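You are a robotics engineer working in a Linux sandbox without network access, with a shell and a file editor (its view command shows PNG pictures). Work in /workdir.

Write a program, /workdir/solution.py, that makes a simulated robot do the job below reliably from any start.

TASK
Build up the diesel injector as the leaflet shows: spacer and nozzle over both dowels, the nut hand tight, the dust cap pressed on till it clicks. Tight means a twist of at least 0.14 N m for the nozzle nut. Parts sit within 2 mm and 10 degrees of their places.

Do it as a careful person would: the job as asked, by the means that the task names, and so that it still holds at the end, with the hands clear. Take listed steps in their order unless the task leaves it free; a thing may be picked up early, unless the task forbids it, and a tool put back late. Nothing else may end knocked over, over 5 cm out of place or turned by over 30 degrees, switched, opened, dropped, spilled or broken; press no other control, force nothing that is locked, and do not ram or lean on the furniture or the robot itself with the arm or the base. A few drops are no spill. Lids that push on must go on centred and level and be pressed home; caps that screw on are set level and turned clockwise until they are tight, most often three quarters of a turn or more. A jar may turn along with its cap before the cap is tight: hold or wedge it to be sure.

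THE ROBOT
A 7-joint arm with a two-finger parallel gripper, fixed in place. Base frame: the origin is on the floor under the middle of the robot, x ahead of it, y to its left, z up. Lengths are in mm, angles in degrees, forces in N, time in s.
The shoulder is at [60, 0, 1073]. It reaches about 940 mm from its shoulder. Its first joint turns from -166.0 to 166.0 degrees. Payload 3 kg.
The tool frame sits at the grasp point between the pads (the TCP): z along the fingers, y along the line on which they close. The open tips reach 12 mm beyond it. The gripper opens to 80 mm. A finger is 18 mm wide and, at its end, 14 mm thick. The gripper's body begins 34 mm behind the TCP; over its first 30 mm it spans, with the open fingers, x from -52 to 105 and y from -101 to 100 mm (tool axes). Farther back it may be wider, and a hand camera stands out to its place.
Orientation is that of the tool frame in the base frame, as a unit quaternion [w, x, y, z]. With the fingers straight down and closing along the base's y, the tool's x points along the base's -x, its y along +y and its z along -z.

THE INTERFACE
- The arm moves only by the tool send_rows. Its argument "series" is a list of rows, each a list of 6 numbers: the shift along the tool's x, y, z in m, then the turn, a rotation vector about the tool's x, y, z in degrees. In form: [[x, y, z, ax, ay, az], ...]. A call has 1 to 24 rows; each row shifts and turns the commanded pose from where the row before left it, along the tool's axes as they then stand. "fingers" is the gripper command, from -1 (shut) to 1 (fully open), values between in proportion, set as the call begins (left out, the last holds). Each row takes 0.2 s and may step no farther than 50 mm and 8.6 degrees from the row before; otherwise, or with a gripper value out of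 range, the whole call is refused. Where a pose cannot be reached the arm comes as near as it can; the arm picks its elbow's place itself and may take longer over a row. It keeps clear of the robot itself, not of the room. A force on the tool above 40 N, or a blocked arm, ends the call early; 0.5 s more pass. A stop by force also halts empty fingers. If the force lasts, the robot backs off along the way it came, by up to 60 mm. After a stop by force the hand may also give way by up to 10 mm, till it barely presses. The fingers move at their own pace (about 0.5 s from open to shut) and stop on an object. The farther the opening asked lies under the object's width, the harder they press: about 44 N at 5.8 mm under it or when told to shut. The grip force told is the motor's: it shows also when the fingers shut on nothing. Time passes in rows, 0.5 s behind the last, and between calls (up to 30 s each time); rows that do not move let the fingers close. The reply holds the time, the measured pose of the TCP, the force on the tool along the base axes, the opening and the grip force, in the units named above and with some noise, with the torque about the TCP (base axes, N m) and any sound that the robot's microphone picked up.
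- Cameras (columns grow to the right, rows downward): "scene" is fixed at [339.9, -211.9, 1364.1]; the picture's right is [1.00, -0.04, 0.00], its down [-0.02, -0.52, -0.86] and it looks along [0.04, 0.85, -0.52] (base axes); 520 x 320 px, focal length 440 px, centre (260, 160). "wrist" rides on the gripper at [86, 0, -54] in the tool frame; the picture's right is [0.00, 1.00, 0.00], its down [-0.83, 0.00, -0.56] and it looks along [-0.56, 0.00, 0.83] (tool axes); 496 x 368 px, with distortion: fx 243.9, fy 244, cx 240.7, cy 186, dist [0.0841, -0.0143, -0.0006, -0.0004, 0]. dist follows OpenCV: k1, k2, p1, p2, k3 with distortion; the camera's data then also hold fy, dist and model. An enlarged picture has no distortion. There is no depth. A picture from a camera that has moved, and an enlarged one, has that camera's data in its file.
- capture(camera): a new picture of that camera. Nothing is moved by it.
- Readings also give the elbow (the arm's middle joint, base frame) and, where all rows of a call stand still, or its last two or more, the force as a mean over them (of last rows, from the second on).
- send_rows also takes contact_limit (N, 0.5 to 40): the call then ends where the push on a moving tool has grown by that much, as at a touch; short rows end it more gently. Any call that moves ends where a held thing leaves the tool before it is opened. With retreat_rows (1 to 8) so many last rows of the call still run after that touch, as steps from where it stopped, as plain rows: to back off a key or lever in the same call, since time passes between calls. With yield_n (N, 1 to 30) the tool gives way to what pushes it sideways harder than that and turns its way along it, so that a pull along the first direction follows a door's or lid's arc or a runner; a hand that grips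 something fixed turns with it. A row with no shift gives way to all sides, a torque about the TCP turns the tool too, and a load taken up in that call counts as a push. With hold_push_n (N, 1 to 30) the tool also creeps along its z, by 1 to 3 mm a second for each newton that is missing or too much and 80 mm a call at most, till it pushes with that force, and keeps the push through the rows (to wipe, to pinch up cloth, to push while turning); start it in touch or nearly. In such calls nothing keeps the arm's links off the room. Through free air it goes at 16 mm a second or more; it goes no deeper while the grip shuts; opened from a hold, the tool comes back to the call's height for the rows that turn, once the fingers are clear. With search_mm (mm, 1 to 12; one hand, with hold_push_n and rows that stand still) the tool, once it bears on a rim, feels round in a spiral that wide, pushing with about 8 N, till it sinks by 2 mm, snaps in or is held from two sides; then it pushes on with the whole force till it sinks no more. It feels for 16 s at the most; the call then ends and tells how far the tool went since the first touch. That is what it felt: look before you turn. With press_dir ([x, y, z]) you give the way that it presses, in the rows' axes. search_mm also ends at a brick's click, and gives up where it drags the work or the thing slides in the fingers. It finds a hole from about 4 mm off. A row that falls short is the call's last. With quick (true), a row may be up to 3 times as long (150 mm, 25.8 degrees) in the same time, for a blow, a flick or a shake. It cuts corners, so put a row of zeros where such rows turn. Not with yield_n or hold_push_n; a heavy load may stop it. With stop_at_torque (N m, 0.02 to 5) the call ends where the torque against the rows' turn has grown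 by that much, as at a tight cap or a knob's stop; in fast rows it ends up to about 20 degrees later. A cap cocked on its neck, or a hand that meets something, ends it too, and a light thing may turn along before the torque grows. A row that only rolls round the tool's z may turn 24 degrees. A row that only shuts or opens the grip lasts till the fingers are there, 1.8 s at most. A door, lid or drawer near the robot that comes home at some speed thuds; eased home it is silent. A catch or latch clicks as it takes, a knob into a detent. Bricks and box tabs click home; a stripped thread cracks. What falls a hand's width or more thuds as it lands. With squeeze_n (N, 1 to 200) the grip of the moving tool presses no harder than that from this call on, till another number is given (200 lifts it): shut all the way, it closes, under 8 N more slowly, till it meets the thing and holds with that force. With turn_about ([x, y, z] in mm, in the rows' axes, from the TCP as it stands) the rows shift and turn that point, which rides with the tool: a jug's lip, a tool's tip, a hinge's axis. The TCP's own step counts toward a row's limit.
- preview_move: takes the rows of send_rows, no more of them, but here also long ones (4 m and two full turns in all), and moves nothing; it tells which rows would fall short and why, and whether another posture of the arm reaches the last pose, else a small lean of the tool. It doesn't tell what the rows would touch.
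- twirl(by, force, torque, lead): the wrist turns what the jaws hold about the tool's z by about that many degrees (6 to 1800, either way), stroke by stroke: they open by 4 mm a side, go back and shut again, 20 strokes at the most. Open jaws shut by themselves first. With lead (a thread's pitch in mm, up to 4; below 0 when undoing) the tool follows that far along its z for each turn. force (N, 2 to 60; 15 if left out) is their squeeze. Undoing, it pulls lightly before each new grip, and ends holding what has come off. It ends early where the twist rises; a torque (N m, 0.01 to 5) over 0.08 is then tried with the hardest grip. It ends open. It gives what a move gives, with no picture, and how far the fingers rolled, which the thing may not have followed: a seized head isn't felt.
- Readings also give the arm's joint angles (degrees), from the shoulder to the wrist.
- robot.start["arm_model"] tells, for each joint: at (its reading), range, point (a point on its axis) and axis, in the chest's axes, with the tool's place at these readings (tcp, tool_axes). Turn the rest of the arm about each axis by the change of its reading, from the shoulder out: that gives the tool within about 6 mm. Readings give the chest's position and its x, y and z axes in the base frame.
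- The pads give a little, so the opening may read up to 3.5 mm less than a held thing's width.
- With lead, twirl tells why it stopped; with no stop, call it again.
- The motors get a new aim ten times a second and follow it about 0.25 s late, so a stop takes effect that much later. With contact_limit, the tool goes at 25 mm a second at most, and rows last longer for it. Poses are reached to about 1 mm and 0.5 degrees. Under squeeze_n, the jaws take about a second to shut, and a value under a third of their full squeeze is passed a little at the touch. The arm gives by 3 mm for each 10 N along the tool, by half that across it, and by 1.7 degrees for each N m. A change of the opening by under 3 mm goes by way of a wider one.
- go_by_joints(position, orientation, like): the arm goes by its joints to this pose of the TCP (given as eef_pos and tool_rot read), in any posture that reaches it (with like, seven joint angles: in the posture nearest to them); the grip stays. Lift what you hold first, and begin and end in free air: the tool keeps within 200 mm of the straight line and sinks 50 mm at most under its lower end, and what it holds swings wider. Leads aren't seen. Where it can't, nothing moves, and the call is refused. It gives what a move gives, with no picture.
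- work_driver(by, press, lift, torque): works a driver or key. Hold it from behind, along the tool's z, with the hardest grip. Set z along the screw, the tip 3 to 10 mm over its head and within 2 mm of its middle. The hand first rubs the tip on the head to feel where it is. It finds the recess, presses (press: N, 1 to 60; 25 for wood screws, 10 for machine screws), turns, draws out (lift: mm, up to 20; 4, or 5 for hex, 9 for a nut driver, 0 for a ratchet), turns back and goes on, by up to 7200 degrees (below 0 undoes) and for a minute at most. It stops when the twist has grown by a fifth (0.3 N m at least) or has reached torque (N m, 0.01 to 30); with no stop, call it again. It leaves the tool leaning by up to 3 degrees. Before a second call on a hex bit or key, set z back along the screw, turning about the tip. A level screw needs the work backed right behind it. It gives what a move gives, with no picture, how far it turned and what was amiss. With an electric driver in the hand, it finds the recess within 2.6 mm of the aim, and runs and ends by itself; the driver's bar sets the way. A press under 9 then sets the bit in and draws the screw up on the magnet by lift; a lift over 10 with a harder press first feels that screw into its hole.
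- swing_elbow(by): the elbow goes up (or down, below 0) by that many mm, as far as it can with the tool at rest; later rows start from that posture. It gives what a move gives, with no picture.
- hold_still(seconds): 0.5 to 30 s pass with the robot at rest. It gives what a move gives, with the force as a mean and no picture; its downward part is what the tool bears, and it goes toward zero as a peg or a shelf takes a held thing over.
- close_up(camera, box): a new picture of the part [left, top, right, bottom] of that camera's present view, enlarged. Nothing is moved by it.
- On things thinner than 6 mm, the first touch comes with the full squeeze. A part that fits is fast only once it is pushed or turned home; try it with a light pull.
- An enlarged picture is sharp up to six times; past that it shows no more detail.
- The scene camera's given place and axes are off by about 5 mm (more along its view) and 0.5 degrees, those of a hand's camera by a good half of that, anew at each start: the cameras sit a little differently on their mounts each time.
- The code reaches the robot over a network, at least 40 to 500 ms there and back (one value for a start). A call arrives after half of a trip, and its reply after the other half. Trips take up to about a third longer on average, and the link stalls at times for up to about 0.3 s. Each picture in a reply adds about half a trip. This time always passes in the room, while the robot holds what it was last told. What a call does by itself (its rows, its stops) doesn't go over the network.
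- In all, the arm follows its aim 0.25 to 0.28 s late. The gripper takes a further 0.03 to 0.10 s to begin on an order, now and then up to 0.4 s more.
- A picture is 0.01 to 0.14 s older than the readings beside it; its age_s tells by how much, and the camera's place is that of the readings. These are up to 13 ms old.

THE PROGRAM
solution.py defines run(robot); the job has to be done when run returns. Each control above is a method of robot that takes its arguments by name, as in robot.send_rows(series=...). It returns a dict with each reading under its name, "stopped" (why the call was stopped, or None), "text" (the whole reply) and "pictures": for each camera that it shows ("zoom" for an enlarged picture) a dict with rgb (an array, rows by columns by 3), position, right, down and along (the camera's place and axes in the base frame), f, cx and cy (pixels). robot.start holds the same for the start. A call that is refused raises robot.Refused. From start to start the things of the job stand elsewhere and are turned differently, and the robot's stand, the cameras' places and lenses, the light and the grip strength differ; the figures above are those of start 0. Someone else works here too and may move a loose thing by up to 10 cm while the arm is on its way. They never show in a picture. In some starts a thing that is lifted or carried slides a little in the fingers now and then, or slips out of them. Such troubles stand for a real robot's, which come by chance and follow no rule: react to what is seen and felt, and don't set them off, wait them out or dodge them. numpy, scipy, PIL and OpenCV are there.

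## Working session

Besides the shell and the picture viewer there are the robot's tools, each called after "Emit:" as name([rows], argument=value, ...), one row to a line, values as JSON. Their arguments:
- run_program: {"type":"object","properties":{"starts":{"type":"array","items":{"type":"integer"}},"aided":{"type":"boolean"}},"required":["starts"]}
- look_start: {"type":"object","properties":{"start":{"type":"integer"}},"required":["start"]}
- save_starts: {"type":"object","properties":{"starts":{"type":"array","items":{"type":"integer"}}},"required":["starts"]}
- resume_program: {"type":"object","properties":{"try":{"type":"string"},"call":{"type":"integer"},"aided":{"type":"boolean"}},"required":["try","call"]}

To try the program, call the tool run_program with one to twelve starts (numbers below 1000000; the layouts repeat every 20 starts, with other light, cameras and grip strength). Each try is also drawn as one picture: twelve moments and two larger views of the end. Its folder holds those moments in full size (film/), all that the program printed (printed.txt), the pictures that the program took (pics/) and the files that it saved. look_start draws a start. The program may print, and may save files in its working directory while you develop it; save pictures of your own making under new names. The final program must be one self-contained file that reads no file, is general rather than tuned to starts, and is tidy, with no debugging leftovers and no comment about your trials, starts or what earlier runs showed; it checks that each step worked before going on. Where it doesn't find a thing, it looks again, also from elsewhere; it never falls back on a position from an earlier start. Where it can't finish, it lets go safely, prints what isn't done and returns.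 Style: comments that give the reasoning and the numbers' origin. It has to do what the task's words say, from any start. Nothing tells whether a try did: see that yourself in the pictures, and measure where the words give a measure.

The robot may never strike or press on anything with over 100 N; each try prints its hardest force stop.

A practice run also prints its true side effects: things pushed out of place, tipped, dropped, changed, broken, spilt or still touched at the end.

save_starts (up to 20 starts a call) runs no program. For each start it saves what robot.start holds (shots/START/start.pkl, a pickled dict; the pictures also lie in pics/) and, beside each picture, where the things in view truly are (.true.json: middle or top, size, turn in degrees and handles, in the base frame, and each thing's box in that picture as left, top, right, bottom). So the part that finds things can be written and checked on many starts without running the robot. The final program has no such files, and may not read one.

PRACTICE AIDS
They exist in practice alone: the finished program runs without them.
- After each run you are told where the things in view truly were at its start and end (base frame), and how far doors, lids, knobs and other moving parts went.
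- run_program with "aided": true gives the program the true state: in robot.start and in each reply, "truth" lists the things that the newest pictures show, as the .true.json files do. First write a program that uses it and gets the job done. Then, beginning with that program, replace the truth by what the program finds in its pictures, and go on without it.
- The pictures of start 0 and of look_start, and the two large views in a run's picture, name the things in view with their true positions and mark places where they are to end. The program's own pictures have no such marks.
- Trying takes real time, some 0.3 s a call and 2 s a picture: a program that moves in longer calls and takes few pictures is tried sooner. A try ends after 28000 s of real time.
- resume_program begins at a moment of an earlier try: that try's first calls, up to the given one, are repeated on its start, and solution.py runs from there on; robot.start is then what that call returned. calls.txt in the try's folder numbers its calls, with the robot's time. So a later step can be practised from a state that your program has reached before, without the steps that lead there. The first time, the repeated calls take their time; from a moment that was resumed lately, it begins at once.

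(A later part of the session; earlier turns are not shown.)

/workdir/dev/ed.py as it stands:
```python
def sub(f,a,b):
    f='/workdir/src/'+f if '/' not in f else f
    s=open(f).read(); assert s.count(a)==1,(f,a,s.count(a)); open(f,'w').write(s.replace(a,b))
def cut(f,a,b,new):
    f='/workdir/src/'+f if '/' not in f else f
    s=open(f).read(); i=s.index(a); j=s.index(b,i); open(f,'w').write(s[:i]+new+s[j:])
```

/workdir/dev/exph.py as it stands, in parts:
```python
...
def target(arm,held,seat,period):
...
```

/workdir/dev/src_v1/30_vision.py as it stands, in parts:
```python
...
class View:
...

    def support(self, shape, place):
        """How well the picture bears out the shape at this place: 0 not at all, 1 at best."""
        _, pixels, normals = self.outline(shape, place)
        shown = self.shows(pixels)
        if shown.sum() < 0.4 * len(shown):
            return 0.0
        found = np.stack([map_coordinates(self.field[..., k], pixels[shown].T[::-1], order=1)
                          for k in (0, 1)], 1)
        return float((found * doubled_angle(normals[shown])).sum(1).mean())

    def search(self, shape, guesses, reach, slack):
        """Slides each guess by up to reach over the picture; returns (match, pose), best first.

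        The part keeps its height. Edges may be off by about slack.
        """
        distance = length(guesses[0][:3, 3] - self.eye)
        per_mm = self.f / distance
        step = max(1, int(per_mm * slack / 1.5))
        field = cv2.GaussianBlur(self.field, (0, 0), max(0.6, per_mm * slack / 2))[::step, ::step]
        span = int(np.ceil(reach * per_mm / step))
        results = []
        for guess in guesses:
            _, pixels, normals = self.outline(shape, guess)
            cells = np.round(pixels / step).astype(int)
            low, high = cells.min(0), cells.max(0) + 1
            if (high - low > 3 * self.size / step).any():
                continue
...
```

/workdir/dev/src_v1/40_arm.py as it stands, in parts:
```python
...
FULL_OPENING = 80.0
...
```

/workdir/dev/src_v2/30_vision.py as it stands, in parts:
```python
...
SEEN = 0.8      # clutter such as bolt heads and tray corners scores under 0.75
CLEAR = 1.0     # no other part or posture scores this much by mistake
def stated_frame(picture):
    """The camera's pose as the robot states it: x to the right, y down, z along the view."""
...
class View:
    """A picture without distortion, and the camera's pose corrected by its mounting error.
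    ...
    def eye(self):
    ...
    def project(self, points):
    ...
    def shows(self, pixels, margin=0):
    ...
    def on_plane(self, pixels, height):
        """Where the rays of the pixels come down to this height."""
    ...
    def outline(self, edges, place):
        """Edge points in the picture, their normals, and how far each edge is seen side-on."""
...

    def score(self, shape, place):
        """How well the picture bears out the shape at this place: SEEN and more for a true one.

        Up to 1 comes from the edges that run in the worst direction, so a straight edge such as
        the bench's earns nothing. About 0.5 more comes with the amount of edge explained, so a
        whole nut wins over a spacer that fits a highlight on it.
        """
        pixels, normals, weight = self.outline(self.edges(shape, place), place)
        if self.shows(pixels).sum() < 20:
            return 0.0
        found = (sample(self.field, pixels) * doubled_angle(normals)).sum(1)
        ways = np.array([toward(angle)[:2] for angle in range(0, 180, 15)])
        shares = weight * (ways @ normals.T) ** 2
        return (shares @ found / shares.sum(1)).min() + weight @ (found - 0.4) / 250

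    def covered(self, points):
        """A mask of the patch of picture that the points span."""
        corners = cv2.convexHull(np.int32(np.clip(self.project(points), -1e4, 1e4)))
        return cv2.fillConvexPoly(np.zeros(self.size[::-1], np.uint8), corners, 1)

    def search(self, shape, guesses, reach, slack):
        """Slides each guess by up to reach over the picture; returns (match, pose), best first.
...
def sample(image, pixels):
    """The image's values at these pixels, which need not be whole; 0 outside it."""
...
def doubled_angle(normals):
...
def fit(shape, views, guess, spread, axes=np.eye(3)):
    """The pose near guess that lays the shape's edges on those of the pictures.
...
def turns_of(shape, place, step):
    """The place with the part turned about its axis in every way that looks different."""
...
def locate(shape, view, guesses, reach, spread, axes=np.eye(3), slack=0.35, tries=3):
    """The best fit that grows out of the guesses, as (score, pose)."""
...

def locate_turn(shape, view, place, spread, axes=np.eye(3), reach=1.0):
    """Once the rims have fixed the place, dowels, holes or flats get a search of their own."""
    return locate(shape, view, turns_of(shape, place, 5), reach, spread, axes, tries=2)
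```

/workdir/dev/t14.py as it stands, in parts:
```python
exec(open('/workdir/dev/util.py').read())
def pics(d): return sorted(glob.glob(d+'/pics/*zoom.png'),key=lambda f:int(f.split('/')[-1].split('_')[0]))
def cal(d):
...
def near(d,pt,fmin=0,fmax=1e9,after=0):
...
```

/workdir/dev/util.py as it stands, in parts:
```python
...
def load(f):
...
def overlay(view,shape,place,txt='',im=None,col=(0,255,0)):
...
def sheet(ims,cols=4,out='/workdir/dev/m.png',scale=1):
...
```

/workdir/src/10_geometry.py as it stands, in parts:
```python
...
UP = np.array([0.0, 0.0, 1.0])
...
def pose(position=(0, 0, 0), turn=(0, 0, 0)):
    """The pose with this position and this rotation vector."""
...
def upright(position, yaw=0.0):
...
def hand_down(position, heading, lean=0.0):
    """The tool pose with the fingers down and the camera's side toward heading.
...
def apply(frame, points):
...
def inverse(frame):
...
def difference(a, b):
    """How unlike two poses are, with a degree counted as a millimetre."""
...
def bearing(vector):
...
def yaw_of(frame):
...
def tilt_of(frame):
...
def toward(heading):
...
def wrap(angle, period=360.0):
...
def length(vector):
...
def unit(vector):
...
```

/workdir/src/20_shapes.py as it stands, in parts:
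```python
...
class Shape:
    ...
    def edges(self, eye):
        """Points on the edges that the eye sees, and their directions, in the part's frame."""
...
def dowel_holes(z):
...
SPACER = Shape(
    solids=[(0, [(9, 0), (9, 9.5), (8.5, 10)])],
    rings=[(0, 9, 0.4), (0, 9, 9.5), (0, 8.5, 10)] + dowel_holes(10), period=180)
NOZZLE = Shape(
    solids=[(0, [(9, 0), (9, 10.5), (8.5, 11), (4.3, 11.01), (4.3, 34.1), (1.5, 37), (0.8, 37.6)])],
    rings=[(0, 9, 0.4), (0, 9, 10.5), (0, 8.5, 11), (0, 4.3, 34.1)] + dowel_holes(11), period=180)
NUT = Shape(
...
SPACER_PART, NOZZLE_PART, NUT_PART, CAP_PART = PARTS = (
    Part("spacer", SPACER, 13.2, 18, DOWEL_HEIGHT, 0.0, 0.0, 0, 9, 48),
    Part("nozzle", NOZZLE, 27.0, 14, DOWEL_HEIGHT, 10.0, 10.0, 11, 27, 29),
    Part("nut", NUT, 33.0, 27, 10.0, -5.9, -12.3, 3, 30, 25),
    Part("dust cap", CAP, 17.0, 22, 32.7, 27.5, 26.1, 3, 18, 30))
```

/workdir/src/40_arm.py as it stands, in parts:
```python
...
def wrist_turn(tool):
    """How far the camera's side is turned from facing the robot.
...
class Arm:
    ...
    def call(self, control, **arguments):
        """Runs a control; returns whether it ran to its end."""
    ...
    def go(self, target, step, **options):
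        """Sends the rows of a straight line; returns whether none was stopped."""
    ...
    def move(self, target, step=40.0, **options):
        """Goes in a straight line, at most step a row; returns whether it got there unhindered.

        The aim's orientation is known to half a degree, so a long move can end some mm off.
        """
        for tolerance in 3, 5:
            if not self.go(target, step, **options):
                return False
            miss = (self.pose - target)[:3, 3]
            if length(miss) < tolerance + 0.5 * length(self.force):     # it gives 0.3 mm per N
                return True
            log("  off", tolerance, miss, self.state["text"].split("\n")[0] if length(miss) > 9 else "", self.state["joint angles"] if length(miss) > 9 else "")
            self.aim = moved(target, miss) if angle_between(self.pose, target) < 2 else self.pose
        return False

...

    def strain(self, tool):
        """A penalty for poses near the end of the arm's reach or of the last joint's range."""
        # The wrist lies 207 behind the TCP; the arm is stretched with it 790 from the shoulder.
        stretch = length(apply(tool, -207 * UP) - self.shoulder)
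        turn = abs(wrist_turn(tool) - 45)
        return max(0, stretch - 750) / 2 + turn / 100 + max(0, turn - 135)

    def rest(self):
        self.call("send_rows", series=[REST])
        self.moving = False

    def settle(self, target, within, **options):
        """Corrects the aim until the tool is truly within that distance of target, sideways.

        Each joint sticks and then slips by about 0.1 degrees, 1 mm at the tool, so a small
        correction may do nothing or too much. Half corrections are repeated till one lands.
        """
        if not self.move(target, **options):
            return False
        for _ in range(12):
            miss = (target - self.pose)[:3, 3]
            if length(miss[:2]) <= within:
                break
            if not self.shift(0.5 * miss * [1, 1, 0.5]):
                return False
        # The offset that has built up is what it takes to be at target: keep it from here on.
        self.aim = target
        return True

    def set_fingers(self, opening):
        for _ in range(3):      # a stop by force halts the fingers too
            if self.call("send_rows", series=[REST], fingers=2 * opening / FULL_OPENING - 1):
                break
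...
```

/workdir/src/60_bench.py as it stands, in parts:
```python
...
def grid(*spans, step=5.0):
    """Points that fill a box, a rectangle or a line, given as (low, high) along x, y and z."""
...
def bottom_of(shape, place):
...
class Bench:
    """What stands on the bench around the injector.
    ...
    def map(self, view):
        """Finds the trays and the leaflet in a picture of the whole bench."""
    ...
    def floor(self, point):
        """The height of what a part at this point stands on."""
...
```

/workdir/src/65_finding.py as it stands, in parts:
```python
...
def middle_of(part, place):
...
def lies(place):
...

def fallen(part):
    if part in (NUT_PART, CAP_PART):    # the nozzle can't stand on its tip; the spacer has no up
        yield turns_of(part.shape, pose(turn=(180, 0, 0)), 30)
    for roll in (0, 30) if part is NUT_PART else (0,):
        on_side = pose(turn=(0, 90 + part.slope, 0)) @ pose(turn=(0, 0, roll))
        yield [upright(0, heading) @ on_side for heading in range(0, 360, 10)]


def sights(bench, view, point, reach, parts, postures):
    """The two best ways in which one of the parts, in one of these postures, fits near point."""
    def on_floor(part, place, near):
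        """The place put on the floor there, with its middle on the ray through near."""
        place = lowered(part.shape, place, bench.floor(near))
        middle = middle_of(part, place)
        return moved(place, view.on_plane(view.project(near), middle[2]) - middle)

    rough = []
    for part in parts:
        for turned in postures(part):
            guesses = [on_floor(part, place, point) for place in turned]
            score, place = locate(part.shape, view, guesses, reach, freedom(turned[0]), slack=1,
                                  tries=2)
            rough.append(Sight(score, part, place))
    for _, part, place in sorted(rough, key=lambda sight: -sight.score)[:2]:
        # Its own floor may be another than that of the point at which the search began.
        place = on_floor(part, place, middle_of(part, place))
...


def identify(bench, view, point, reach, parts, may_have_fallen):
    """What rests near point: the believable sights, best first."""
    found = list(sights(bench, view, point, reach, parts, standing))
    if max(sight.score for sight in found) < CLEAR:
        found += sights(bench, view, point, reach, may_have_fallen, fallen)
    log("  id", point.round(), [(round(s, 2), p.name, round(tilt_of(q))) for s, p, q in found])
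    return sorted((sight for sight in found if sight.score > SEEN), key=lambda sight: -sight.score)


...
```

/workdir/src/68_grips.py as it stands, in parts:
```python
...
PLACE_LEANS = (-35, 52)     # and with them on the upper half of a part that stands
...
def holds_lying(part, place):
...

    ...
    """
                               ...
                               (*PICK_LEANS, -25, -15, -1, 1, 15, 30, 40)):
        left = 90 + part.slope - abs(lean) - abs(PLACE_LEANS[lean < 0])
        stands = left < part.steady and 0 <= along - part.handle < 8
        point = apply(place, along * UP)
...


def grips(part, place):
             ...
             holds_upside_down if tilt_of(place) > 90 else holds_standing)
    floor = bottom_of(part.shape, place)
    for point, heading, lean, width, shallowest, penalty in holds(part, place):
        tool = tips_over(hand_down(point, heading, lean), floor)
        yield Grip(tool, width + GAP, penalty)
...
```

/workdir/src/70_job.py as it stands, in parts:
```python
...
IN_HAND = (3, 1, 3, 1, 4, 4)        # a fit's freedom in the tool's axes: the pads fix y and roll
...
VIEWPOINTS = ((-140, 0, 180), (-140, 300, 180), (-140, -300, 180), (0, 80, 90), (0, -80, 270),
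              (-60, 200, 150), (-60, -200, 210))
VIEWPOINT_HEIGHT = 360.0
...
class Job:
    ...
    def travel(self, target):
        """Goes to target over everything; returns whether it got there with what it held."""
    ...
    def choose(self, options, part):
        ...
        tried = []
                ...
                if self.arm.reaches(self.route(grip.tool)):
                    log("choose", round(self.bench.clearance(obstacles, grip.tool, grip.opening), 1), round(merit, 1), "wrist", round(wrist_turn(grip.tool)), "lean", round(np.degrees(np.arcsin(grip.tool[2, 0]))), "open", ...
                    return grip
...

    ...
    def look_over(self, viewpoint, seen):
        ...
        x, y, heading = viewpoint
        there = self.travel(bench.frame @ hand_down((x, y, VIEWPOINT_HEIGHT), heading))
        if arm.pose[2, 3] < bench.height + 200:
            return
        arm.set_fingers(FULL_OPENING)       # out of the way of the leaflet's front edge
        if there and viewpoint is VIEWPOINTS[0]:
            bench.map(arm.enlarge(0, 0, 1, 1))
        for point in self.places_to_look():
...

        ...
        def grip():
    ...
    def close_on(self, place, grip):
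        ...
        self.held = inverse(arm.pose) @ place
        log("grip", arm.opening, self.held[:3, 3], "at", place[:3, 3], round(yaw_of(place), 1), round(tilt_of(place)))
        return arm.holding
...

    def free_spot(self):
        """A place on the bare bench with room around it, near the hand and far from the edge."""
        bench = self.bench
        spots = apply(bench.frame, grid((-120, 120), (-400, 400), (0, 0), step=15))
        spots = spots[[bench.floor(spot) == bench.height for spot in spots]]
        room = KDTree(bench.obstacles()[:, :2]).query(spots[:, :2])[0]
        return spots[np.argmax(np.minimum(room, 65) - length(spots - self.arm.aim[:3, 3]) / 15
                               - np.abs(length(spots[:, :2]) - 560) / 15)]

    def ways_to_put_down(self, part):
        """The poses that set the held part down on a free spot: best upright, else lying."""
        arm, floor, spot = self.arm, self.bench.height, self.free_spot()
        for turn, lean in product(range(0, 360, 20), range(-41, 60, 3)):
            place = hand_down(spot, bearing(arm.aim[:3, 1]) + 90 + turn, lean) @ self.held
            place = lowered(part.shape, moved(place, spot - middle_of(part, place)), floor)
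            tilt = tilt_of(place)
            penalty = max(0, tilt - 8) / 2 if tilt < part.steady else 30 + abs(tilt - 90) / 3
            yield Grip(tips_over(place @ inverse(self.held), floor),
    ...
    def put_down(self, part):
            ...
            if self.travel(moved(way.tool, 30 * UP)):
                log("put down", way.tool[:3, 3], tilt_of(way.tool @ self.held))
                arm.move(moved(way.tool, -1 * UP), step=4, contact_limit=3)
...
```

View /workdir/dev/m.png

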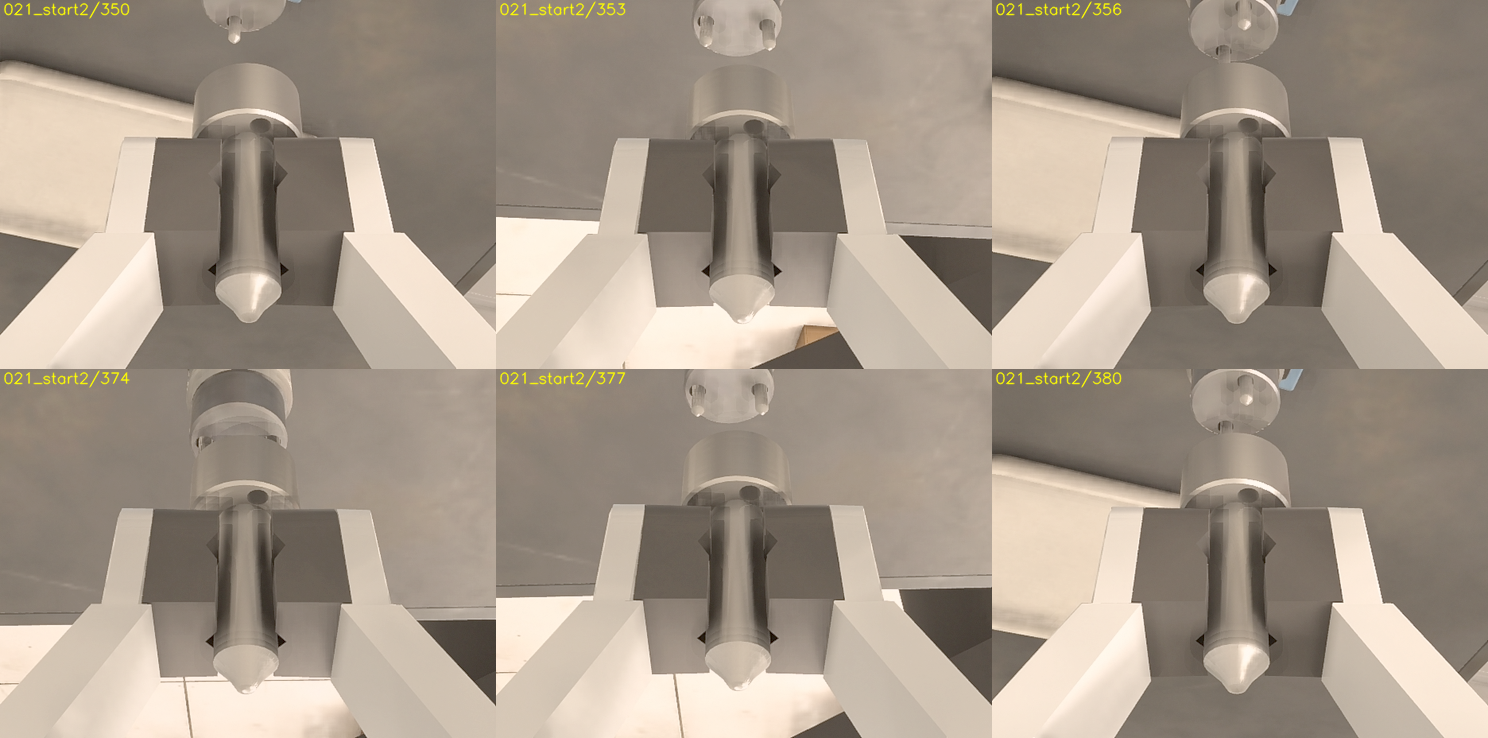

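```bash
cd /workdir && ls shots | tr '\n' ' '; cat > dev/t17.py <<'EOF'
exec(open('/workdir/dev/t14.py').read().split("if __name__")[0])
def mount_of(d):
    n=int(d.split('start')[1]); s=pickle.load(open('/workdir/shots/%d/start.pkl'%n,'rb'))
    w,x,y,z=s['tool_rot']; T=pose(s['eef_pos']); T[:3,:3]=Rotation.from_quat([x,y,z,w]).as_matrix()
    return inverse(T)@stated_frame(s['pictures']['wrist'])
def held_views(d,part,lo,hi,opening):
    body,E=cal(d); M=mount_of(d); out=[]
    for f in pics(d):
        c=json.load(open(f[:-4]+'.json')); T=stated_frame(c)@inverse(M)
        if length((T-body)[:2,3])<6 and lo<(T-body)[2,3]<hi:
            p=apply(inverse(stated_frame(c)),apply(T,(0,0,part.grip-part.shape.height/2)))
            if abs(496*p[2]/c['f']/(30+1.2*part.shape.height)-1)<.09: out.append((f,View(load(f),E,(T,opening)),T))
    return out
if __name__=='__main__':
    data=[]
    for d in sorted(glob.glob('runs/01[89]_*')+glob.glob('runs/02*')):
        for part,lo,hi,op in (NOZZLE_PART,30,95,7.8),(SPACER_PART,8,60,17):
            for f,v,T in held_views(d,part,lo,hi,op):
                axes=T[:3,:3]; g=[T@pose((0,0,z),(180,0,0)) for z in ((27,33) if part is NOZZLE_PART else (13.5,))]
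                s,pl=locate(part.shape,v,g,3,IN_HAND,axes); s,pl=locate_turn(part.shape,v,pl,IN_HAND,axes)
                if s>.65: data.append((f,part.name,load(f),v.stated,inverse(v.stated)@v.frame,T,op,pl))
        print(d,len(data))
    pickle.dump(data,open('dev/held.pkl','wb'))
EOF
python3 dev/t17.py
```

```text
0 1 10 11 12 13 14 15 16 17 18 19 2 3 4 5 6 7 8 9 runs/018_start0 3
runs/018_start3 3
runs/019_start15 7
runs/019_start16 13
runs/019_start17 16
runs/019_start3 20
runs/019_start4 25
runs/019_start8 27
runs/020_start5 30
runs/020_start6 34
runs/020_start7 34
runs/020_start9 34
runs/021_start1 36
runs/021_start10 40
runs/021_start11 40
runs/021_start2 64
```

```bash
cd /workdir && cat > dev/t18.py <<'EOF'
exec(open('/workdir/dev/util.py').read())
data=pickle.load(open('dev/held.pkl','rb'))
def evidence(v,shape,place):
    pixels,normals,weight=v.outline(v.edges(shape,place),place)
    return weight@((sample(v.field,pixels)*doubled_angle(normals)).sum(1)-.4)
for f,name,pic,st,E,T,op,pl in data:
    part=[p for p in PARTS if p.name==name][0]; v=View(pic,E,(T,op))
    y0=wrap(yaw_of(pl)-yaw_of(T),180); ys=np.arange(-90,90,3.)
    ev=np.array([evidence(v,part.shape,pl@pose(turn=(0,0,y-y0))) for y in ys]); k=ev.argmax()
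    far=np.abs(wrap(ys-ys[k],180))>15
    print(f[5:-9],name,'z%.0f'%(inverse(T)@pl)[2,3],'old %4.0f new %4.0f margin %.1f second %4.0f'%(y0,ys[k],ev[k]-ev[far].max(),ys[far][ev[far].argmax()]))
EOF
python3 dev/t18.py
```

```text
018_start0/pics/120 nozzle z32 old   50 new   48 margin 20.7 second   18
018_start0/pics/067 spacer z13 old   36 new   36 margin 42.8 second   66
018_start0/pics/086 spacer z13 old   36 new   36 margin 11.5 second   -6
019_start15/pics/065 spacer z14 old   19 new   18 margin 44.9 second   51
019_start15/pics/078 spacer z14 old   19 new   18 margin 45.5 second   51
019_start15/pics/081 spacer z14 old   19 new   18 margin 47.2 second  -21
019_start15/pics/100 spacer z14 old   19 new   18 margin 17.0 second  -18
019_start16/pics/122 nozzle z34 old   61 new   60 margin 25.8 second   27
019_start16/pics/128 nozzle z33 old   61 new   63 margin 24.9 second   27
019_start16/pics/132 nozzle z33 old   62 new   63 margin 24.3 second   27
019_start16/pics/150 nozzle z34 old   64 new   63 margin 21.7 second   33
019_start16/pics/068 spacer z15 old   40 new   39 margin 41.1 second   72
019_start16/pics/087 spacer z15 old   40 new   42 margin 11.3 second  -42
019_start17/pics/197 nozzle z27 old    0 new    0 margin 13.6 second  -84
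019_start17/pics/200 nozzle z27 old    0 new    0 margin 14.2 second   69
019_start17/pics/209 nozzle z27 old   -0 new    0 margin 15.3 second   69
019_start3/pics/171 nozzle z27 old    1 new    0 margin 14.6 second   75
019_start3/pics/180 nozzle z27 old    1 new    0 margin 14.8 second  -84
019_start3/pics/106 spacer z13 old  -80 new  -78 margin 36.1 second  -51
019_start3/pics/124 spacer z13 old  -80 new  -81 margin 10.2 second  -48
019_start4/pics/222 nozzle z27 old    0 new    0 margin 11.7 second   78
019_start4/pics/225 nozzle z27 old    0 new    0 margin 11.5 second   81
019_start4/pics/238 nozzle z27 old   -0 new    0 margin 12.6 second   78
019_start4/pics/141 spacer z13 old  -70 new  -72 margin 41.0 second   81
019_start4/pics/159 spacer z13 old  -70 new  -69 margin 15.4 second  -87
019_start8/pics/116 nozzle z32 old   30 new   30 margin 21.7 second    0
019_start8/pics/123 nozzle z32 old   30 new   30 margin 21.9 second   -3
020_start5/pics/318 nozzle z26 old   19 new   18 margin 16.2 second   81
020_start5/pics/336 nozzle z26 old   19 new   18 margin 13.3 second   51
020_start5/pics/101 spacer z15 old  -69 new  -69 margin 34.6 second   81
020_start6/pics/260 nozzle z28 old  -79 new  -21 margin 10.6 second  -78
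020_start6/pics/266 nozzle z28 old  -80 new  -18 margin 11.1 second  -78
020_start6/pics/108 spacer z16 old    9 new    9 margin 47.1 second   42
020_start6/pics/118 spacer z16 old    9 new    9 margin 19.0 second  -81
021_start1/pics/103 spacer z13 old  -60 new  -60 margin 38.7 second  -90
021_start1/pics/122 spacer z13 old  -60 new  -60 margin 21.6 second   15
021_start10/pics/101 spacer z12 old  -30 new  -30 margin 43.1 second  -60
021_start10/pics/119 spacer z12 old  -29 new  -30 margin 10.9 second   48
021_start10/pics/135 spacer z15 old   30 new   30 margin 45.4 second   63
021_start10/pics/141 spacer z15 old   29 new   30 margin 6.9 second  -78
021_start2/pics/350 nozzle z26 old  -19 new  -18 margin 8.6 second   78
021_start2/pics/353 nozzle z26 old  -19 new  -18 margin 11.5 second  -81
021_start2/pics/356 nozzle z26 old   84 new  -18 margin 9.0 second   84
021_start2/pics/374 nozzle z26 old  -20 new  -21 margin 12.5 second  -48
021_start2/pics/377 nozzle z26 old  -19 new  -18 margin 12.4 second  -51
021_start2/pics/380 nozzle z26 old  -19 new  -18 margin 9.7 second   78
021_start2/pics/384 nozzle z26 old  -18 new  -18 margin 11.9 second   78
021_start2/pics/401 nozzle z27 old  -20 new  -18 margin 12.9 second  -75
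021_start2/pics/404 nozzle z26 old  -18 new  -18 margin 10.8 second   78
021_start2/pics/407 nozzle z26 old   78 new  -18 margin 10.2 second   78
021_start2/pics/411 nozzle z26 old  -19 new  -18 margin 10.8 second   78
021_start2/pics/426 nozzle z26 old  -18 new  -18 margin 9.7 second  -78
021_start2/pics/429 nozzle z26 old  -18 new  -18 margin 9.6 second   78
021_start2/pics/432 nozzle z26 old  -19 new  -18 margin 12.0 second   78
021_start2/pics/436 nozzle z26 old  -18 new  -18 margin 10.0 second   75
021_start2/pics/445 nozzle z27 old  -19 new  -18 margin 12.6 second  -84
021_start2/pics/448 nozzle z27 old  -18 new  -18 margin 11.5 second  -78
021_start2/pics/451 nozzle z26 old  -18 new  -18 margin 9.6 second   78
021_start2/pics/454 nozzle z26 old  -17 new  -18 margin 11.0 second  -69
021_start2/pics/472 nozzle z26 old  -17 new  -18 margin 11.5 second  -90
021_start2/pics/145 spacer z13 old  -10 new   -9 margin 44.1 second  -42
021_start2/pics/151 spacer z13 old  -10 new  -12 margin 4.6 second  -69
021_start2/pics/178 spacer z15 old   20 new   21 margin 44.6 second   51
021_start2/pics/183 spacer z15 old   20 new   21 margin 4.2 second   84
```

```bash
cd /workdir && cat > dev/t16.py <<'EOF'
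exec(open('/workdir/dev/t14.py').read().split("if __name__")[0])
import io
calls=[l.split() for l in open('runs/021_start2/calls.txt')]
print([c for c in calls if 1036<float(c[1])<1046])
a=near('runs/021_start2',(-86,777,753),after=int(sys.argv[1]))
print(len(a)); sheet(a[:12],4)
EOF
python3 dev/t16.py 770; sed -n '/send_rows 1037.9/,/survey 1349/p' runs/021_start2/log.txt | grep -v "^  id" | cut -c1-200
```

```text
[['753', '1037.0', 's', 'send_rows'], ['754', '1037.9', 's', 'send_rows'], ['755', '1039.5', 's', 'send_rows'], ['756', '1042.2', 's', 'send_rows'], ['757', '1044.6', 's', 'send_rows'], ['758', '1045.8', 's', 'send_rows']]
26
  > send_rows 1037.9 stopped in row 1: the held thing left the tool; the commanded pose is now the measured one None [0.4, -0.1, 2.0] 0.0
survey 1349.0 6 [('nut', [-86.0, 777.0, 753.0], 95), ('dust cap', [95.0, 493.0, 753.0], 0)]
```

View /workdir/dev/m.png

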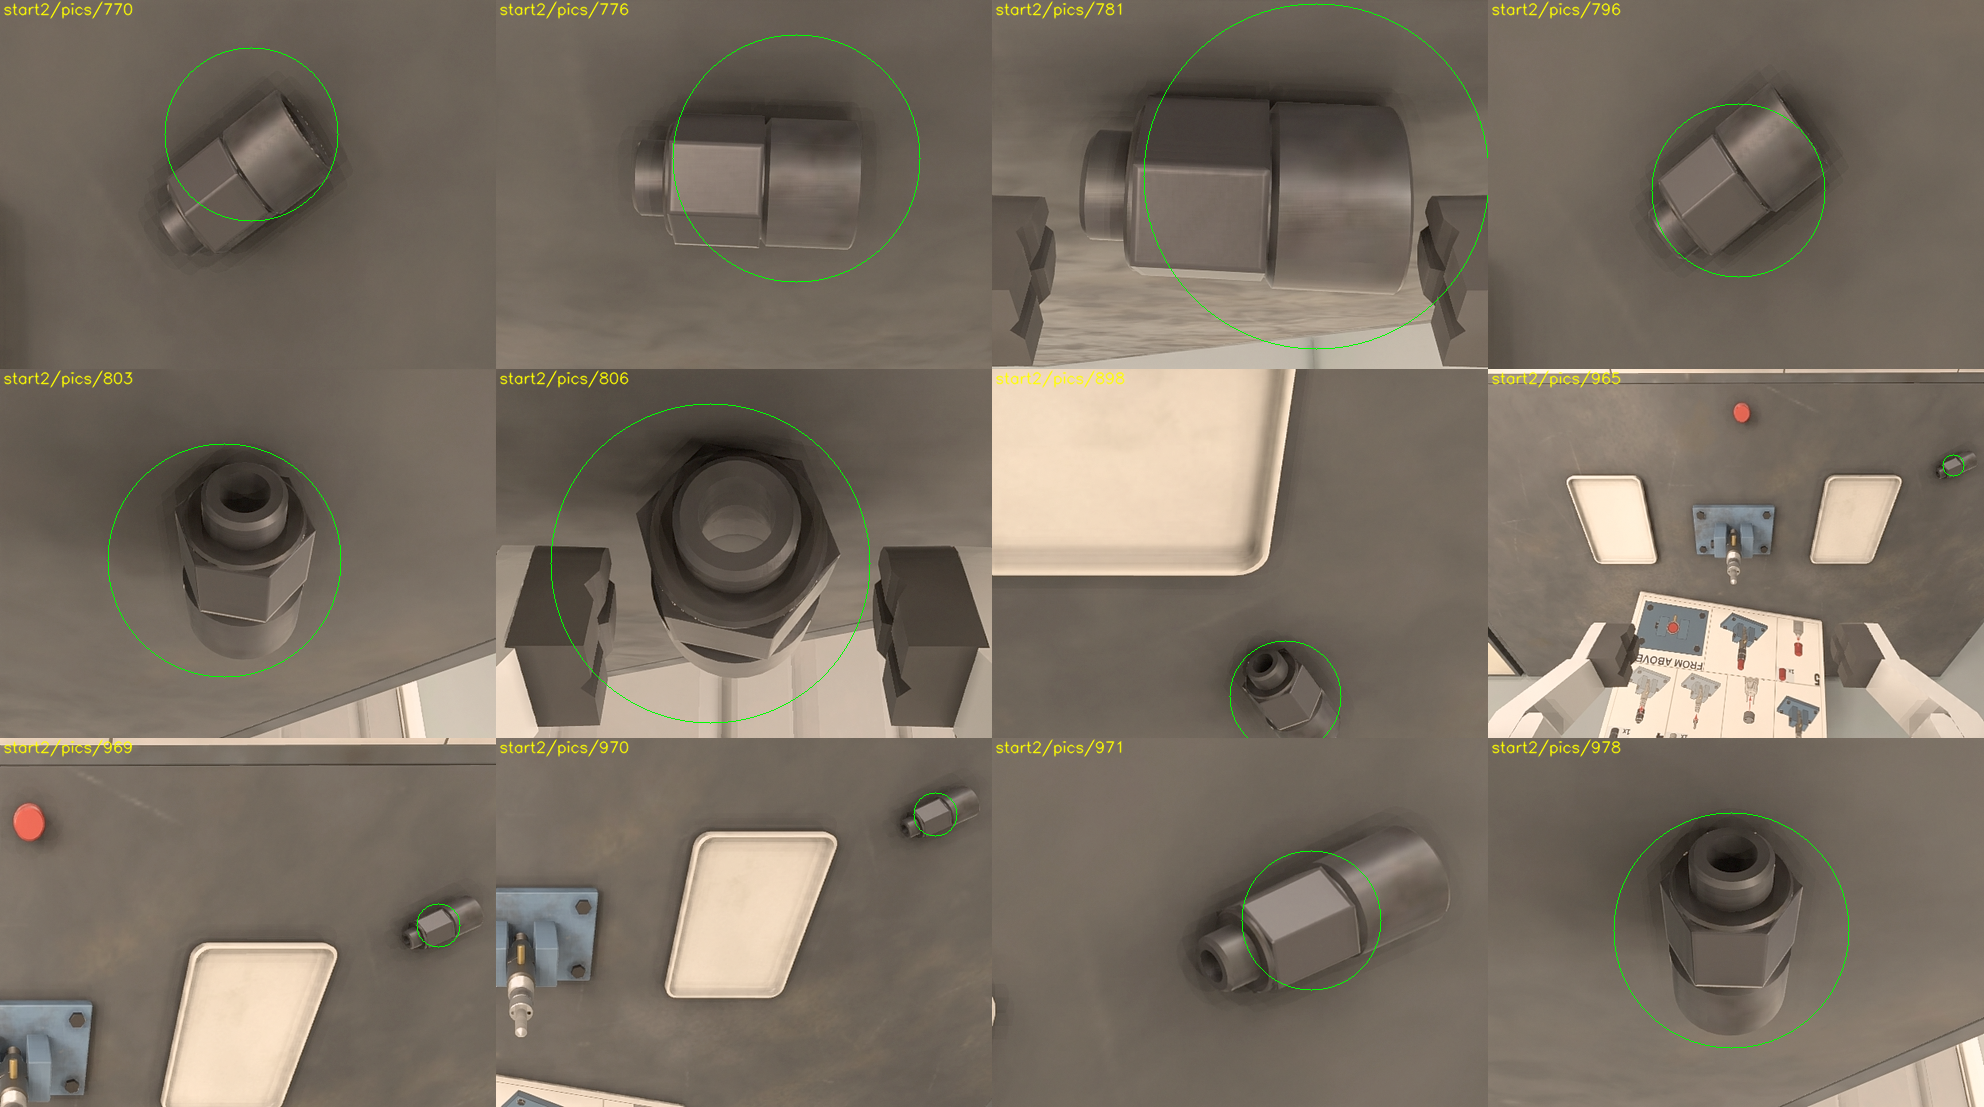

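```bash
cd /workdir && python3 - <<'EOF'
exec(open('/workdir/dev/t14.py').read().split("if __name__")[0])
d='runs/021_start2'; body,E=cal(d); B=Bench(body); last=None
for f in pics(d):
    n=int(f.split('/')[-1].split('_')[0])
    if 790<n<975:
        c=json.load(open(f[:-4]+'.json')); p=apply(inverse(B.frame),c['position']).round()
        if last is None or length(p-last)>5: print(n,p,round(c['f']))
        last=p
EOF
sed -n '750,775p' runs/021_start2/calls.txt | tr '\n' ';'; grep -n -A6 'send_rows 1037.9' runs/021_start2/log.txt | cut -c1-250
```

```text
795 [-227.  298.  415.] 1536
803 [-49. 254.  82.] 609
806 [-51. 254.  40.] 711
817 [-224. -302.  415.] 1538
844 [  2. 167. 414.] 1468
874 [   2. -166.  413.] 1490
905 [-133.  244.  413.] 1492
934 [-133. -244.  415.] 1514
965 [-225.    0.  415.] 254
750 1032.0 s send_rows;751 1033.0 s send_rows;752 1035.4 s preview_move;753 1037.0 s send_rows;754 1037.9 s send_rows;755 1039.5 s send_rows;756 1042.2 s send_rows;757 1044.6 s send_rows;758 1045.8 s send_rows;759 1046.7 s send_rows;760 1046.8 s close_up;761 1047.7 s close_up;762 1048.0 s close_up;763 1048.3 s close_up;764 1048.5 s close_up;765 1048.8 s close_up;766 1051.8 s close_up;767 1054.5 s close_up;768 1057.7 s close_up;769 1060.7 s close_up;770 1063.7 s close_up;771 1066.7 s close_up;772 1070.0 s close_up;773 1073.6 s close_up;774 1077.0 s close_up;775 1080.0 s close_up;364:  > send_rows 1037.9 stopped in row 1: the held thing left the tool; the commanded pose is now the measured one None [0.4, -0.1, 2.0] 0.0
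365-  id [ 96. 494. 753.] [(1.45, 'dust cap', 0), (0.05, 'nut', 0)]
366-  id [121. 403. 751.] [(-0.17, 'dust cap', 0), (-0.53, 'nut', 0), (-0.33, 'nut', 88), (-0.34, 'nut', 90)]
367-  id [226. 702. 751.] [(0.28, 'dust cap', 0), (0.34, 'nut', 0), (0.22, 'nut', 97), (0.13, 'nut', 180)]
368-  id [262. 643. 751.] [(0.11, 'dust cap', 0), (-0.12, 'nut', 0), (0.02, 'nut', 98), (0.04, 'nut', 97)]
369-  id [221. 752. 751.] [(0.34, 'dust cap', 0), (0.12, 'nut', 0), (0.33, 'nut', 94), (0.31, 'nut', 93)]
370-  id [171. 775. 751.] [(-0.02, 'dust cap', 0), (-0.45, 'nut', 0), (-0.3, 'nut', 90), (-0.29, 'nut', 90)]
```

```bash
cd /workdir && cat > dev/t16.py <<'EOF'
exec(open('/workdir/dev/t14.py').read().split("if __name__")[0])
a=near('runs/020_start5',(582,-65,752),fmin=450,after=540); b=near('runs/020_start6',(446,409,763),fmin=450,fmax=900,after=560)
print(len(a),len(b)); sheet(a[:4]+b[:4],4)
EOF
python3 dev/t16.py
```

```text
17 21
```

View /workdir/dev/m.png

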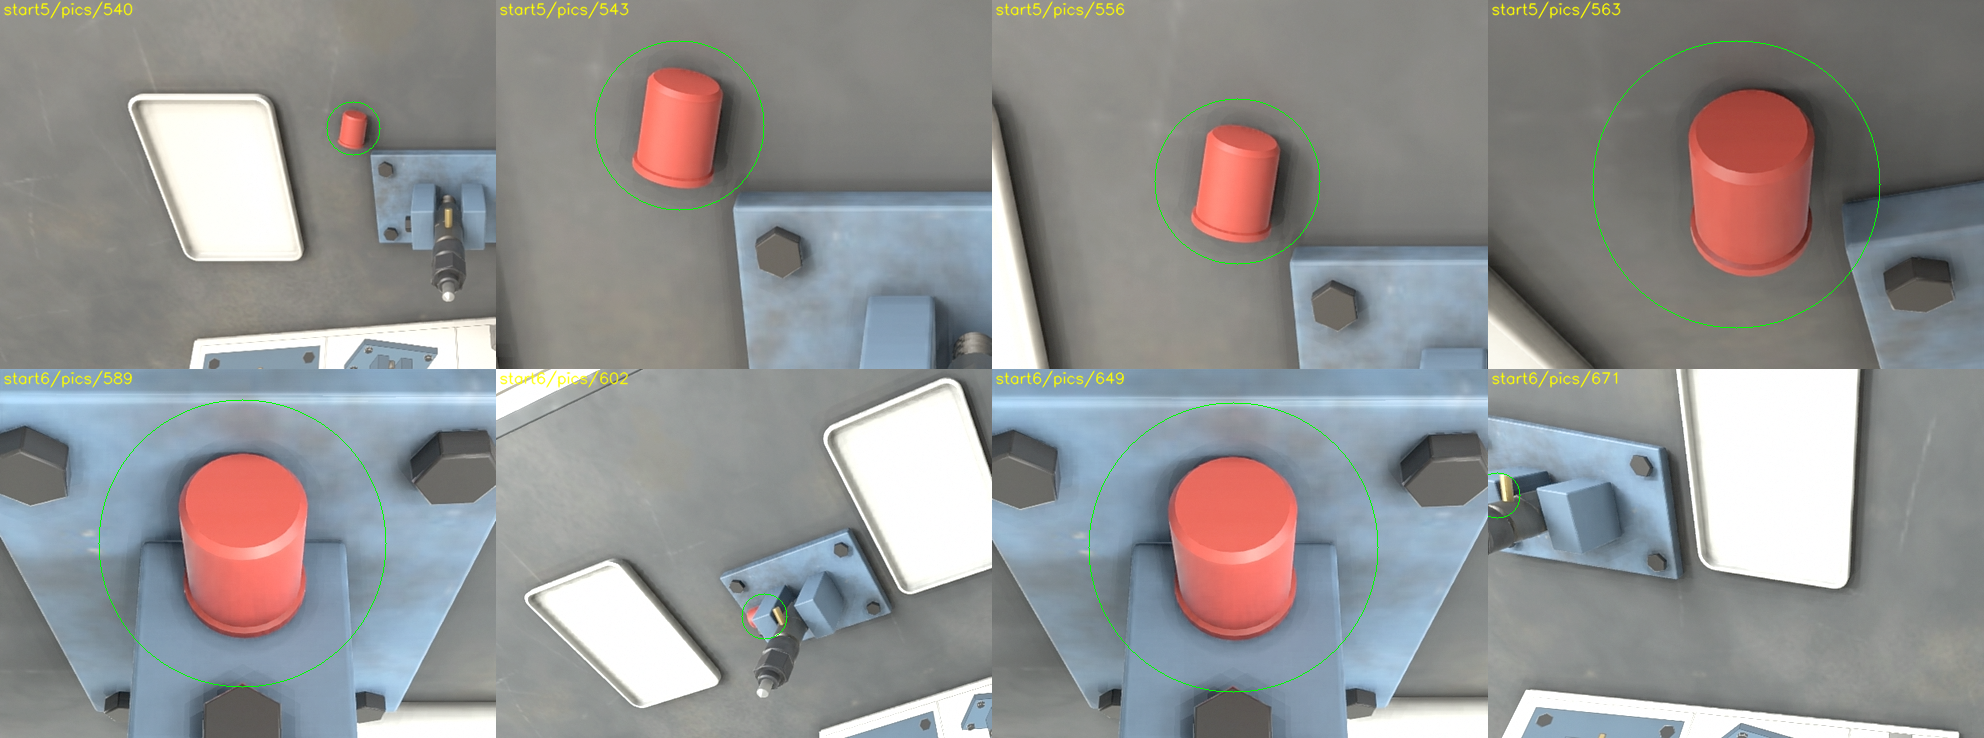

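```bash
cd /workdir && python3 - <<'EOF'
exec(open('/workdir/dev/ed.py').read())
f='20_shapes.py'
sub(f,'''    solids=[(0, [(9, 0), (9, 9.5), (8.5, 10)])],
    rings=[(0, 9, 0.4), (0, 9, 9.5), (0, 8.5, 10)] + dowel_holes(10), period=180)''',
'''    solids=[(0, [(8.5, 0), (9, 0.5), (9, 9.5), (8.5, 10)])],
    rings=[(0, 8.5, 0), (0, 9, 0.5), (0, 9, 9.5), (0, 8.5, 10)] + dowel_holes(0) + dowel_holes(10),
    period=180)''')
sub(f,'''    rings=[(0, 9, 0.4), (0, 9, 10.5), (0, 8.5, 11), (0, 4.3, 34.1)] + dowel_holes(11), period=180)''',
'''    rings=[(0, 8.5, 0), (0, 9, 0.4), (0, 9, 10.5), (0, 8.5, 11), (0, 4.3, 34.1)]
    + dowel_holes(0) + dowel_holes(11), period=180)''')

f='30_vision.py'
cut(f,'    def score(self','    def covered','''    def support(self, shape, place):
        """For each edge point of the shape: its normal, its weight, and from -1 to 1 how well
        the picture has an edge there that runs the same way."""
        pixels, normals, weight = self.outline(self.edges(shape, place), place)
        if self.shows(pixels).sum() < 20:
            return np.eye(2), np.ones(2), np.zeros(2)
        return normals, weight, (sample(self.field, pixels) * doubled_angle(normals)).sum(1)

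    def evidence(self, shape, place):
        """The amount of edge that the shape explains, less what it shows in vain."""
        _, weight, found = self.support(shape, place)
        return weight @ (found - 0.4)

    def score(self, shape, place):
        """How well the picture bears out the shape at this place: SEEN and more for a true one.

        Up to 1 comes from the edges that run in the worst direction, so a straight edge such as
        the bench's earns nothing. About 0.5 more comes with the evidence, so a whole nut wins
        over a spacer that fits a highlight on it.
        """
        normals, weight, found = self.support(shape, place)
        ways = np.array([toward(angle)[:2] for angle in range(0, 180, 15)])
        shares = weight * (ways @ normals.T) ** 2
        return (shares @ found / shares.sum(1)).min() + self.evidence(shape, place) / 250

''')
s=open('/workdir/src/'+f).read(); s=s[:s.index('def locate_turn')]+'''def locate_turn(shape, view, place, spread, axes=np.eye(3), reach=1.0):
    """Once the rims have fixed the place, dowels, holes or flats get a search of their own.

    The evidence decides, so a turn gains nothing by hiding a faint hole behind the fingers.
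    """
    turns = [turned for _, turned in view.search(shape, turns_of(shape, place, 5), reach, 0.35)]
    place = max(turns, key=lambda turned: view.evidence(shape, turned), default=place)
    place = fit(shape, [view], place, spread, axes)
    return view.score(shape, place), place
'''; open('/workdir/src/'+f,'w').write(s)

f='40_arm.py'
sub(f,'''        for tolerance in 3, 5:
            if not self.go(target, step, **options):
                return False
''','''        for tolerance in 3, 5, 5:
            had = self.holding
            # The news that a part has left the fingers can stop the call after the one it left in.
            if not self.go(target, step, **options) and (had or "left" not in self.state["stopped"]):
                return False
''')
cut(f,'    def strain(self','    def rest(self','''    def strain(self, tool):
        """A penalty for poses near the end of the arm's reach or of a wrist joint's range.

        The sizes are those of the robot's arm model: the upper arm is 327 long, the forearm 393
        with its axis 12 degrees off that line, and the wrist lies 207 behind the TCP and 88 aside.
        """
        fingers, aside = tool[:3, 2], toward(bearing(tool[:3, 3] - self.shoulder))
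        for _ in range(2):
            wrist = tool[:3, 3] - 207 * fingers - 88 * aside - self.shoulder
            stretch, ahead = length(wrist), toward(bearing(wrist))
            slope = np.arcsin(wrist[2] / stretch) - np.radians(12) - np.arccos(
                min(1, (393 ** 2 + stretch ** 2 - 327 ** 2) / (2 * 393 * stretch)))
            forearm = np.cos(slope) * ahead + np.sin(slope) * UP
            under = np.sin(slope) * ahead - np.cos(slope) * UP
            aside = unit(np.cross(np.cross(fingers, forearm - under), fingers))
        # The hand bends from 33 above the forearm's line to 119 under it.
        bend = bearing([fingers @ forearm, fingers @ under])
        turn = abs(wrist_turn(tool) - 45)
        return (max(0, stretch - 665) / 2 + max(0, -5 - bend, bend - 105)
                + turn / 100 + max(0, turn - 135))

    def untwist(self, target):
        """Goes to target by the joints, for when the wrist has flipped over and rows fall short."""
        x, y, z, w = Rotation.from_matrix(target[:3, :3]).as_quat()
        try:
            self.call("go_by_joints", position=target[:3, 3].tolist(), orientation=[w, x, y, z],
                      like=self.robot.start["joint angles"])
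        except self.robot.Refused:
            return
        self.aim = self.pose

''')

f='65_finding.py'
cut(f,'def fallen(part)','def sights','''def on_side(part, tilts):
    rolls = (0, 30) if part is NUT_PART else (0,)
    return [upright(0, heading) @ pose(turn=(0, tilt + part.slope, 0)) @ pose(turn=(0, 0, roll))
            for heading, tilt, roll in product(range(0, 360, 10), tilts, rolls)]


def fallen(part):
    if part in (NUT_PART, CAP_PART):    # the nozzle can't stand on its tip; the spacer has no up
        yield turns_of(part.shape, pose(turn=(180, 0, 0)), 30)
    yield on_side(part, [90])


def propped(part):
    """With one end on a tray's rim or on the fixture's plate."""
    yield on_side(part, [50, 70] if part is SPACER_PART else [70, 110])


''')
sub(f,'''slack=1,
                                  tries=2)''','''slack=1,
                                  tries=2 + len(guesses) // 36)''')
cut(f,'    found = list(sights(','    log("  id"','''    found = list(sights(bench, view, point, reach, parts, standing))
    for postures in fallen, propped:
        if max(sight.score for sight in found) < CLEAR:
            found += sights(bench, view, point, reach, may_have_fallen, postures)
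''')

f='68_grips.py'
sub(f,'''        left = 90 + part.slope - abs(lean) - abs(PLACE_LEANS[lean < 0])
''','''        left = max(0, tilt_of(place) - abs(lean) - abs(PLACE_LEANS[lean < 0]))
''')
sub(f,'''    floor = bottom_of(part.shape, place)
    for point, heading, lean, width, shallowest, penalty in holds(part, place):
''','''    floor, ways = bottom_of(part.shape, place), list(holds(part, place))
    if part is SPACER_PART and lies(place):     # either end may become its top
        ways += holds(part, place @ pose(part.shape.height * UP, (180, 0, 0)))
    for point, heading, lean, width, shallowest, penalty in ways:
''')

f='70_job.py'
sub(f,'''        there = self.travel(bench.frame @ hand_down((x, y, VIEWPOINT_HEIGHT), heading))
        if arm.pose[2, 3] < bench.height + 200:
            return
        arm.set_fingers(FULL_OPENING)       # out of the way of the leaflet's front edge
        if there and viewpoint is VIEWPOINTS[0]:
''','''        target = bench.frame @ hand_down((x, y, VIEWPOINT_HEIGHT), heading)
        if not self.travel(target):
            if arm.pose[2, 3] < bench.height + 200:
                return
            arm.untwist(target)
        arm.set_fingers(FULL_OPENING)       # out of the way of the leaflet's front edge
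        if viewpoint is VIEWPOINTS[0] and difference(arm.pose, target) < 30:
''')
cut(f,'    def free_spot(self','    def ways_to_put_down','''    def free_spot(self):
        """A place on the bare bench, near the hand, with room for it to lean every way."""
        arm, bench = self.arm, self.bench
        spots = apply(bench.frame, grid((-130, 40), (-420, 420), (0, 0), step=12))
        spots = spots[[bench.floor(spot) == bench.height for spot in spots]]
        obstacles = bench.obstacles()
        tall = obstacles[obstacles[:, 2] > bench.height + 20]
        # The hand's body passes over the trays, but not over what is taller.
        room = np.minimum(KDTree(obstacles[:, :2]).query(spots[:, :2])[0],
                          KDTree(tall[:, :2]).query(spots[:, :2])[0] - 60)
        awkward = np.maximum(0, np.abs(length((spots - arm.shoulder)[:, :2]) - 520) - 50)
        return spots[np.argmax(np.minimum(room, 60) - awkward / 3
                               - length(spots - arm.aim[:3, 3]) / 25)]

''')
sub(f,'''            tilt = tilt_of(place)
''','''            tilt = abs(wrap(tilt_of(place), 180 if part is SPACER_PART else 360))
''')
sub(f,'''log("grip", arm.opening,''','''log("grip", np.round(arm.state["joint angles"]).astype(int)[3:], arm.opening,''')
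sub(f,'''log("put down", way.tool[:3, 3],''','''log("put down", np.round(arm.state["joint angles"]).astype(int)[3:], way.tool[:3, 3],''')
sub(f,'''"pen", round(grip.penalty, 1),''','''"pen", round(grip.penalty, 1), "strain", round(self.arm.strain(grip.tool), 1),''')
EOF
./build.sh
cat > dev/t19.py <<'EOF'
# offline: identify fallen parts in the survey pictures of harness runs
exec(open('/workdir/dev/t17.py').read().split("if __name__")[0])
import time
_log=log
def log(*a): pass
CASES=[('runs/021_start10',NOZZLE_PART,(422,304,755),140,9999),('runs/021_start11',SPACER_PART,(237,461,749),60,235),('runs/021_start2',NUT_PART,(-86,777,753),790,975),
('runs/020_start9',SPACER_PART,(470,366,749),60,999),('runs/020_start6',CAP_PART,(446,409,763),480,700),('runs/021_start11',SPACER_PART,(234,393,749),380,480),('runs/020_start5',NUT_PART,(484,97,754),370,410)]
ims=[]
for d,part,pt,lo,hi in CASES:
    body,E=cal(d); B=Bench(body); pt=np.array(pt,float); n=0
    for f in pics(d):
        c=json.load(open(f[:-4]+'.json'))
        if c['f']==min(c['f'],260) and not B.trays: B.map(View(load(f),E))
        if not lo<int(f.split('/')[-1].split('_')[0])<hi or c['f']<550: continue
        v=View(load(f),E)
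        if not v.shows(v.project(pt),70) or n>5: continue
        n+=1; t=time.time(); p=v.on_plane(v.project(pt),B.height+12)+(4,-5,0)
        s=list(sights(B,v,p,22,[part],standing))
        for po in fallen,propped:
            if max(x.score for x in s)<CLEAR: s+=sights(B,v,p,22,[part],po)
        b=max(s,key=lambda x:x.score)
        print(f[5:-9],part.name,[(round(x.score,2),round(tilt_of(x.place))) for x in s],middle_of(part,b.place)-pt,'%.1fs'%(time.time()-t))
        u=v.project(pt).astype(int); im=overlay(v,part.shape,b.place); im=cv2.copyMakeBorder(im,130,130,130,130,0)[u[1]+10:u[1]+250,u[0]+10:u[0]+250].copy()
        cv2.putText(im,'%s %.2f'%(f.split('/')[-1][:-9],b.score),(3,14),0,.5,(255,255,0),1,cv2.LINE_AA); ims.append(im)
sheet(ims,8)
EOF
python3 dev/t19.py
```

```text
1492 solution.pyTraceback (most recent call last):
  File "/workdir/dev/t19.py", line 2, in <module>
    exec(open('/workdir/dev/t17.py').read().split("if __name__")[0])
    ~~~~^^^^^^^^^^^^^^^^^^^^^^^^^^^^^^^^^^^^^^^^^^^^^^^^^^^^^^^^^^^^
  File "<string>", line 1
    exec(open('/workdir/dev/t14.py').read().split("
                                                  ^
SyntaxError: unterminated string literal (detected at line 1)
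```

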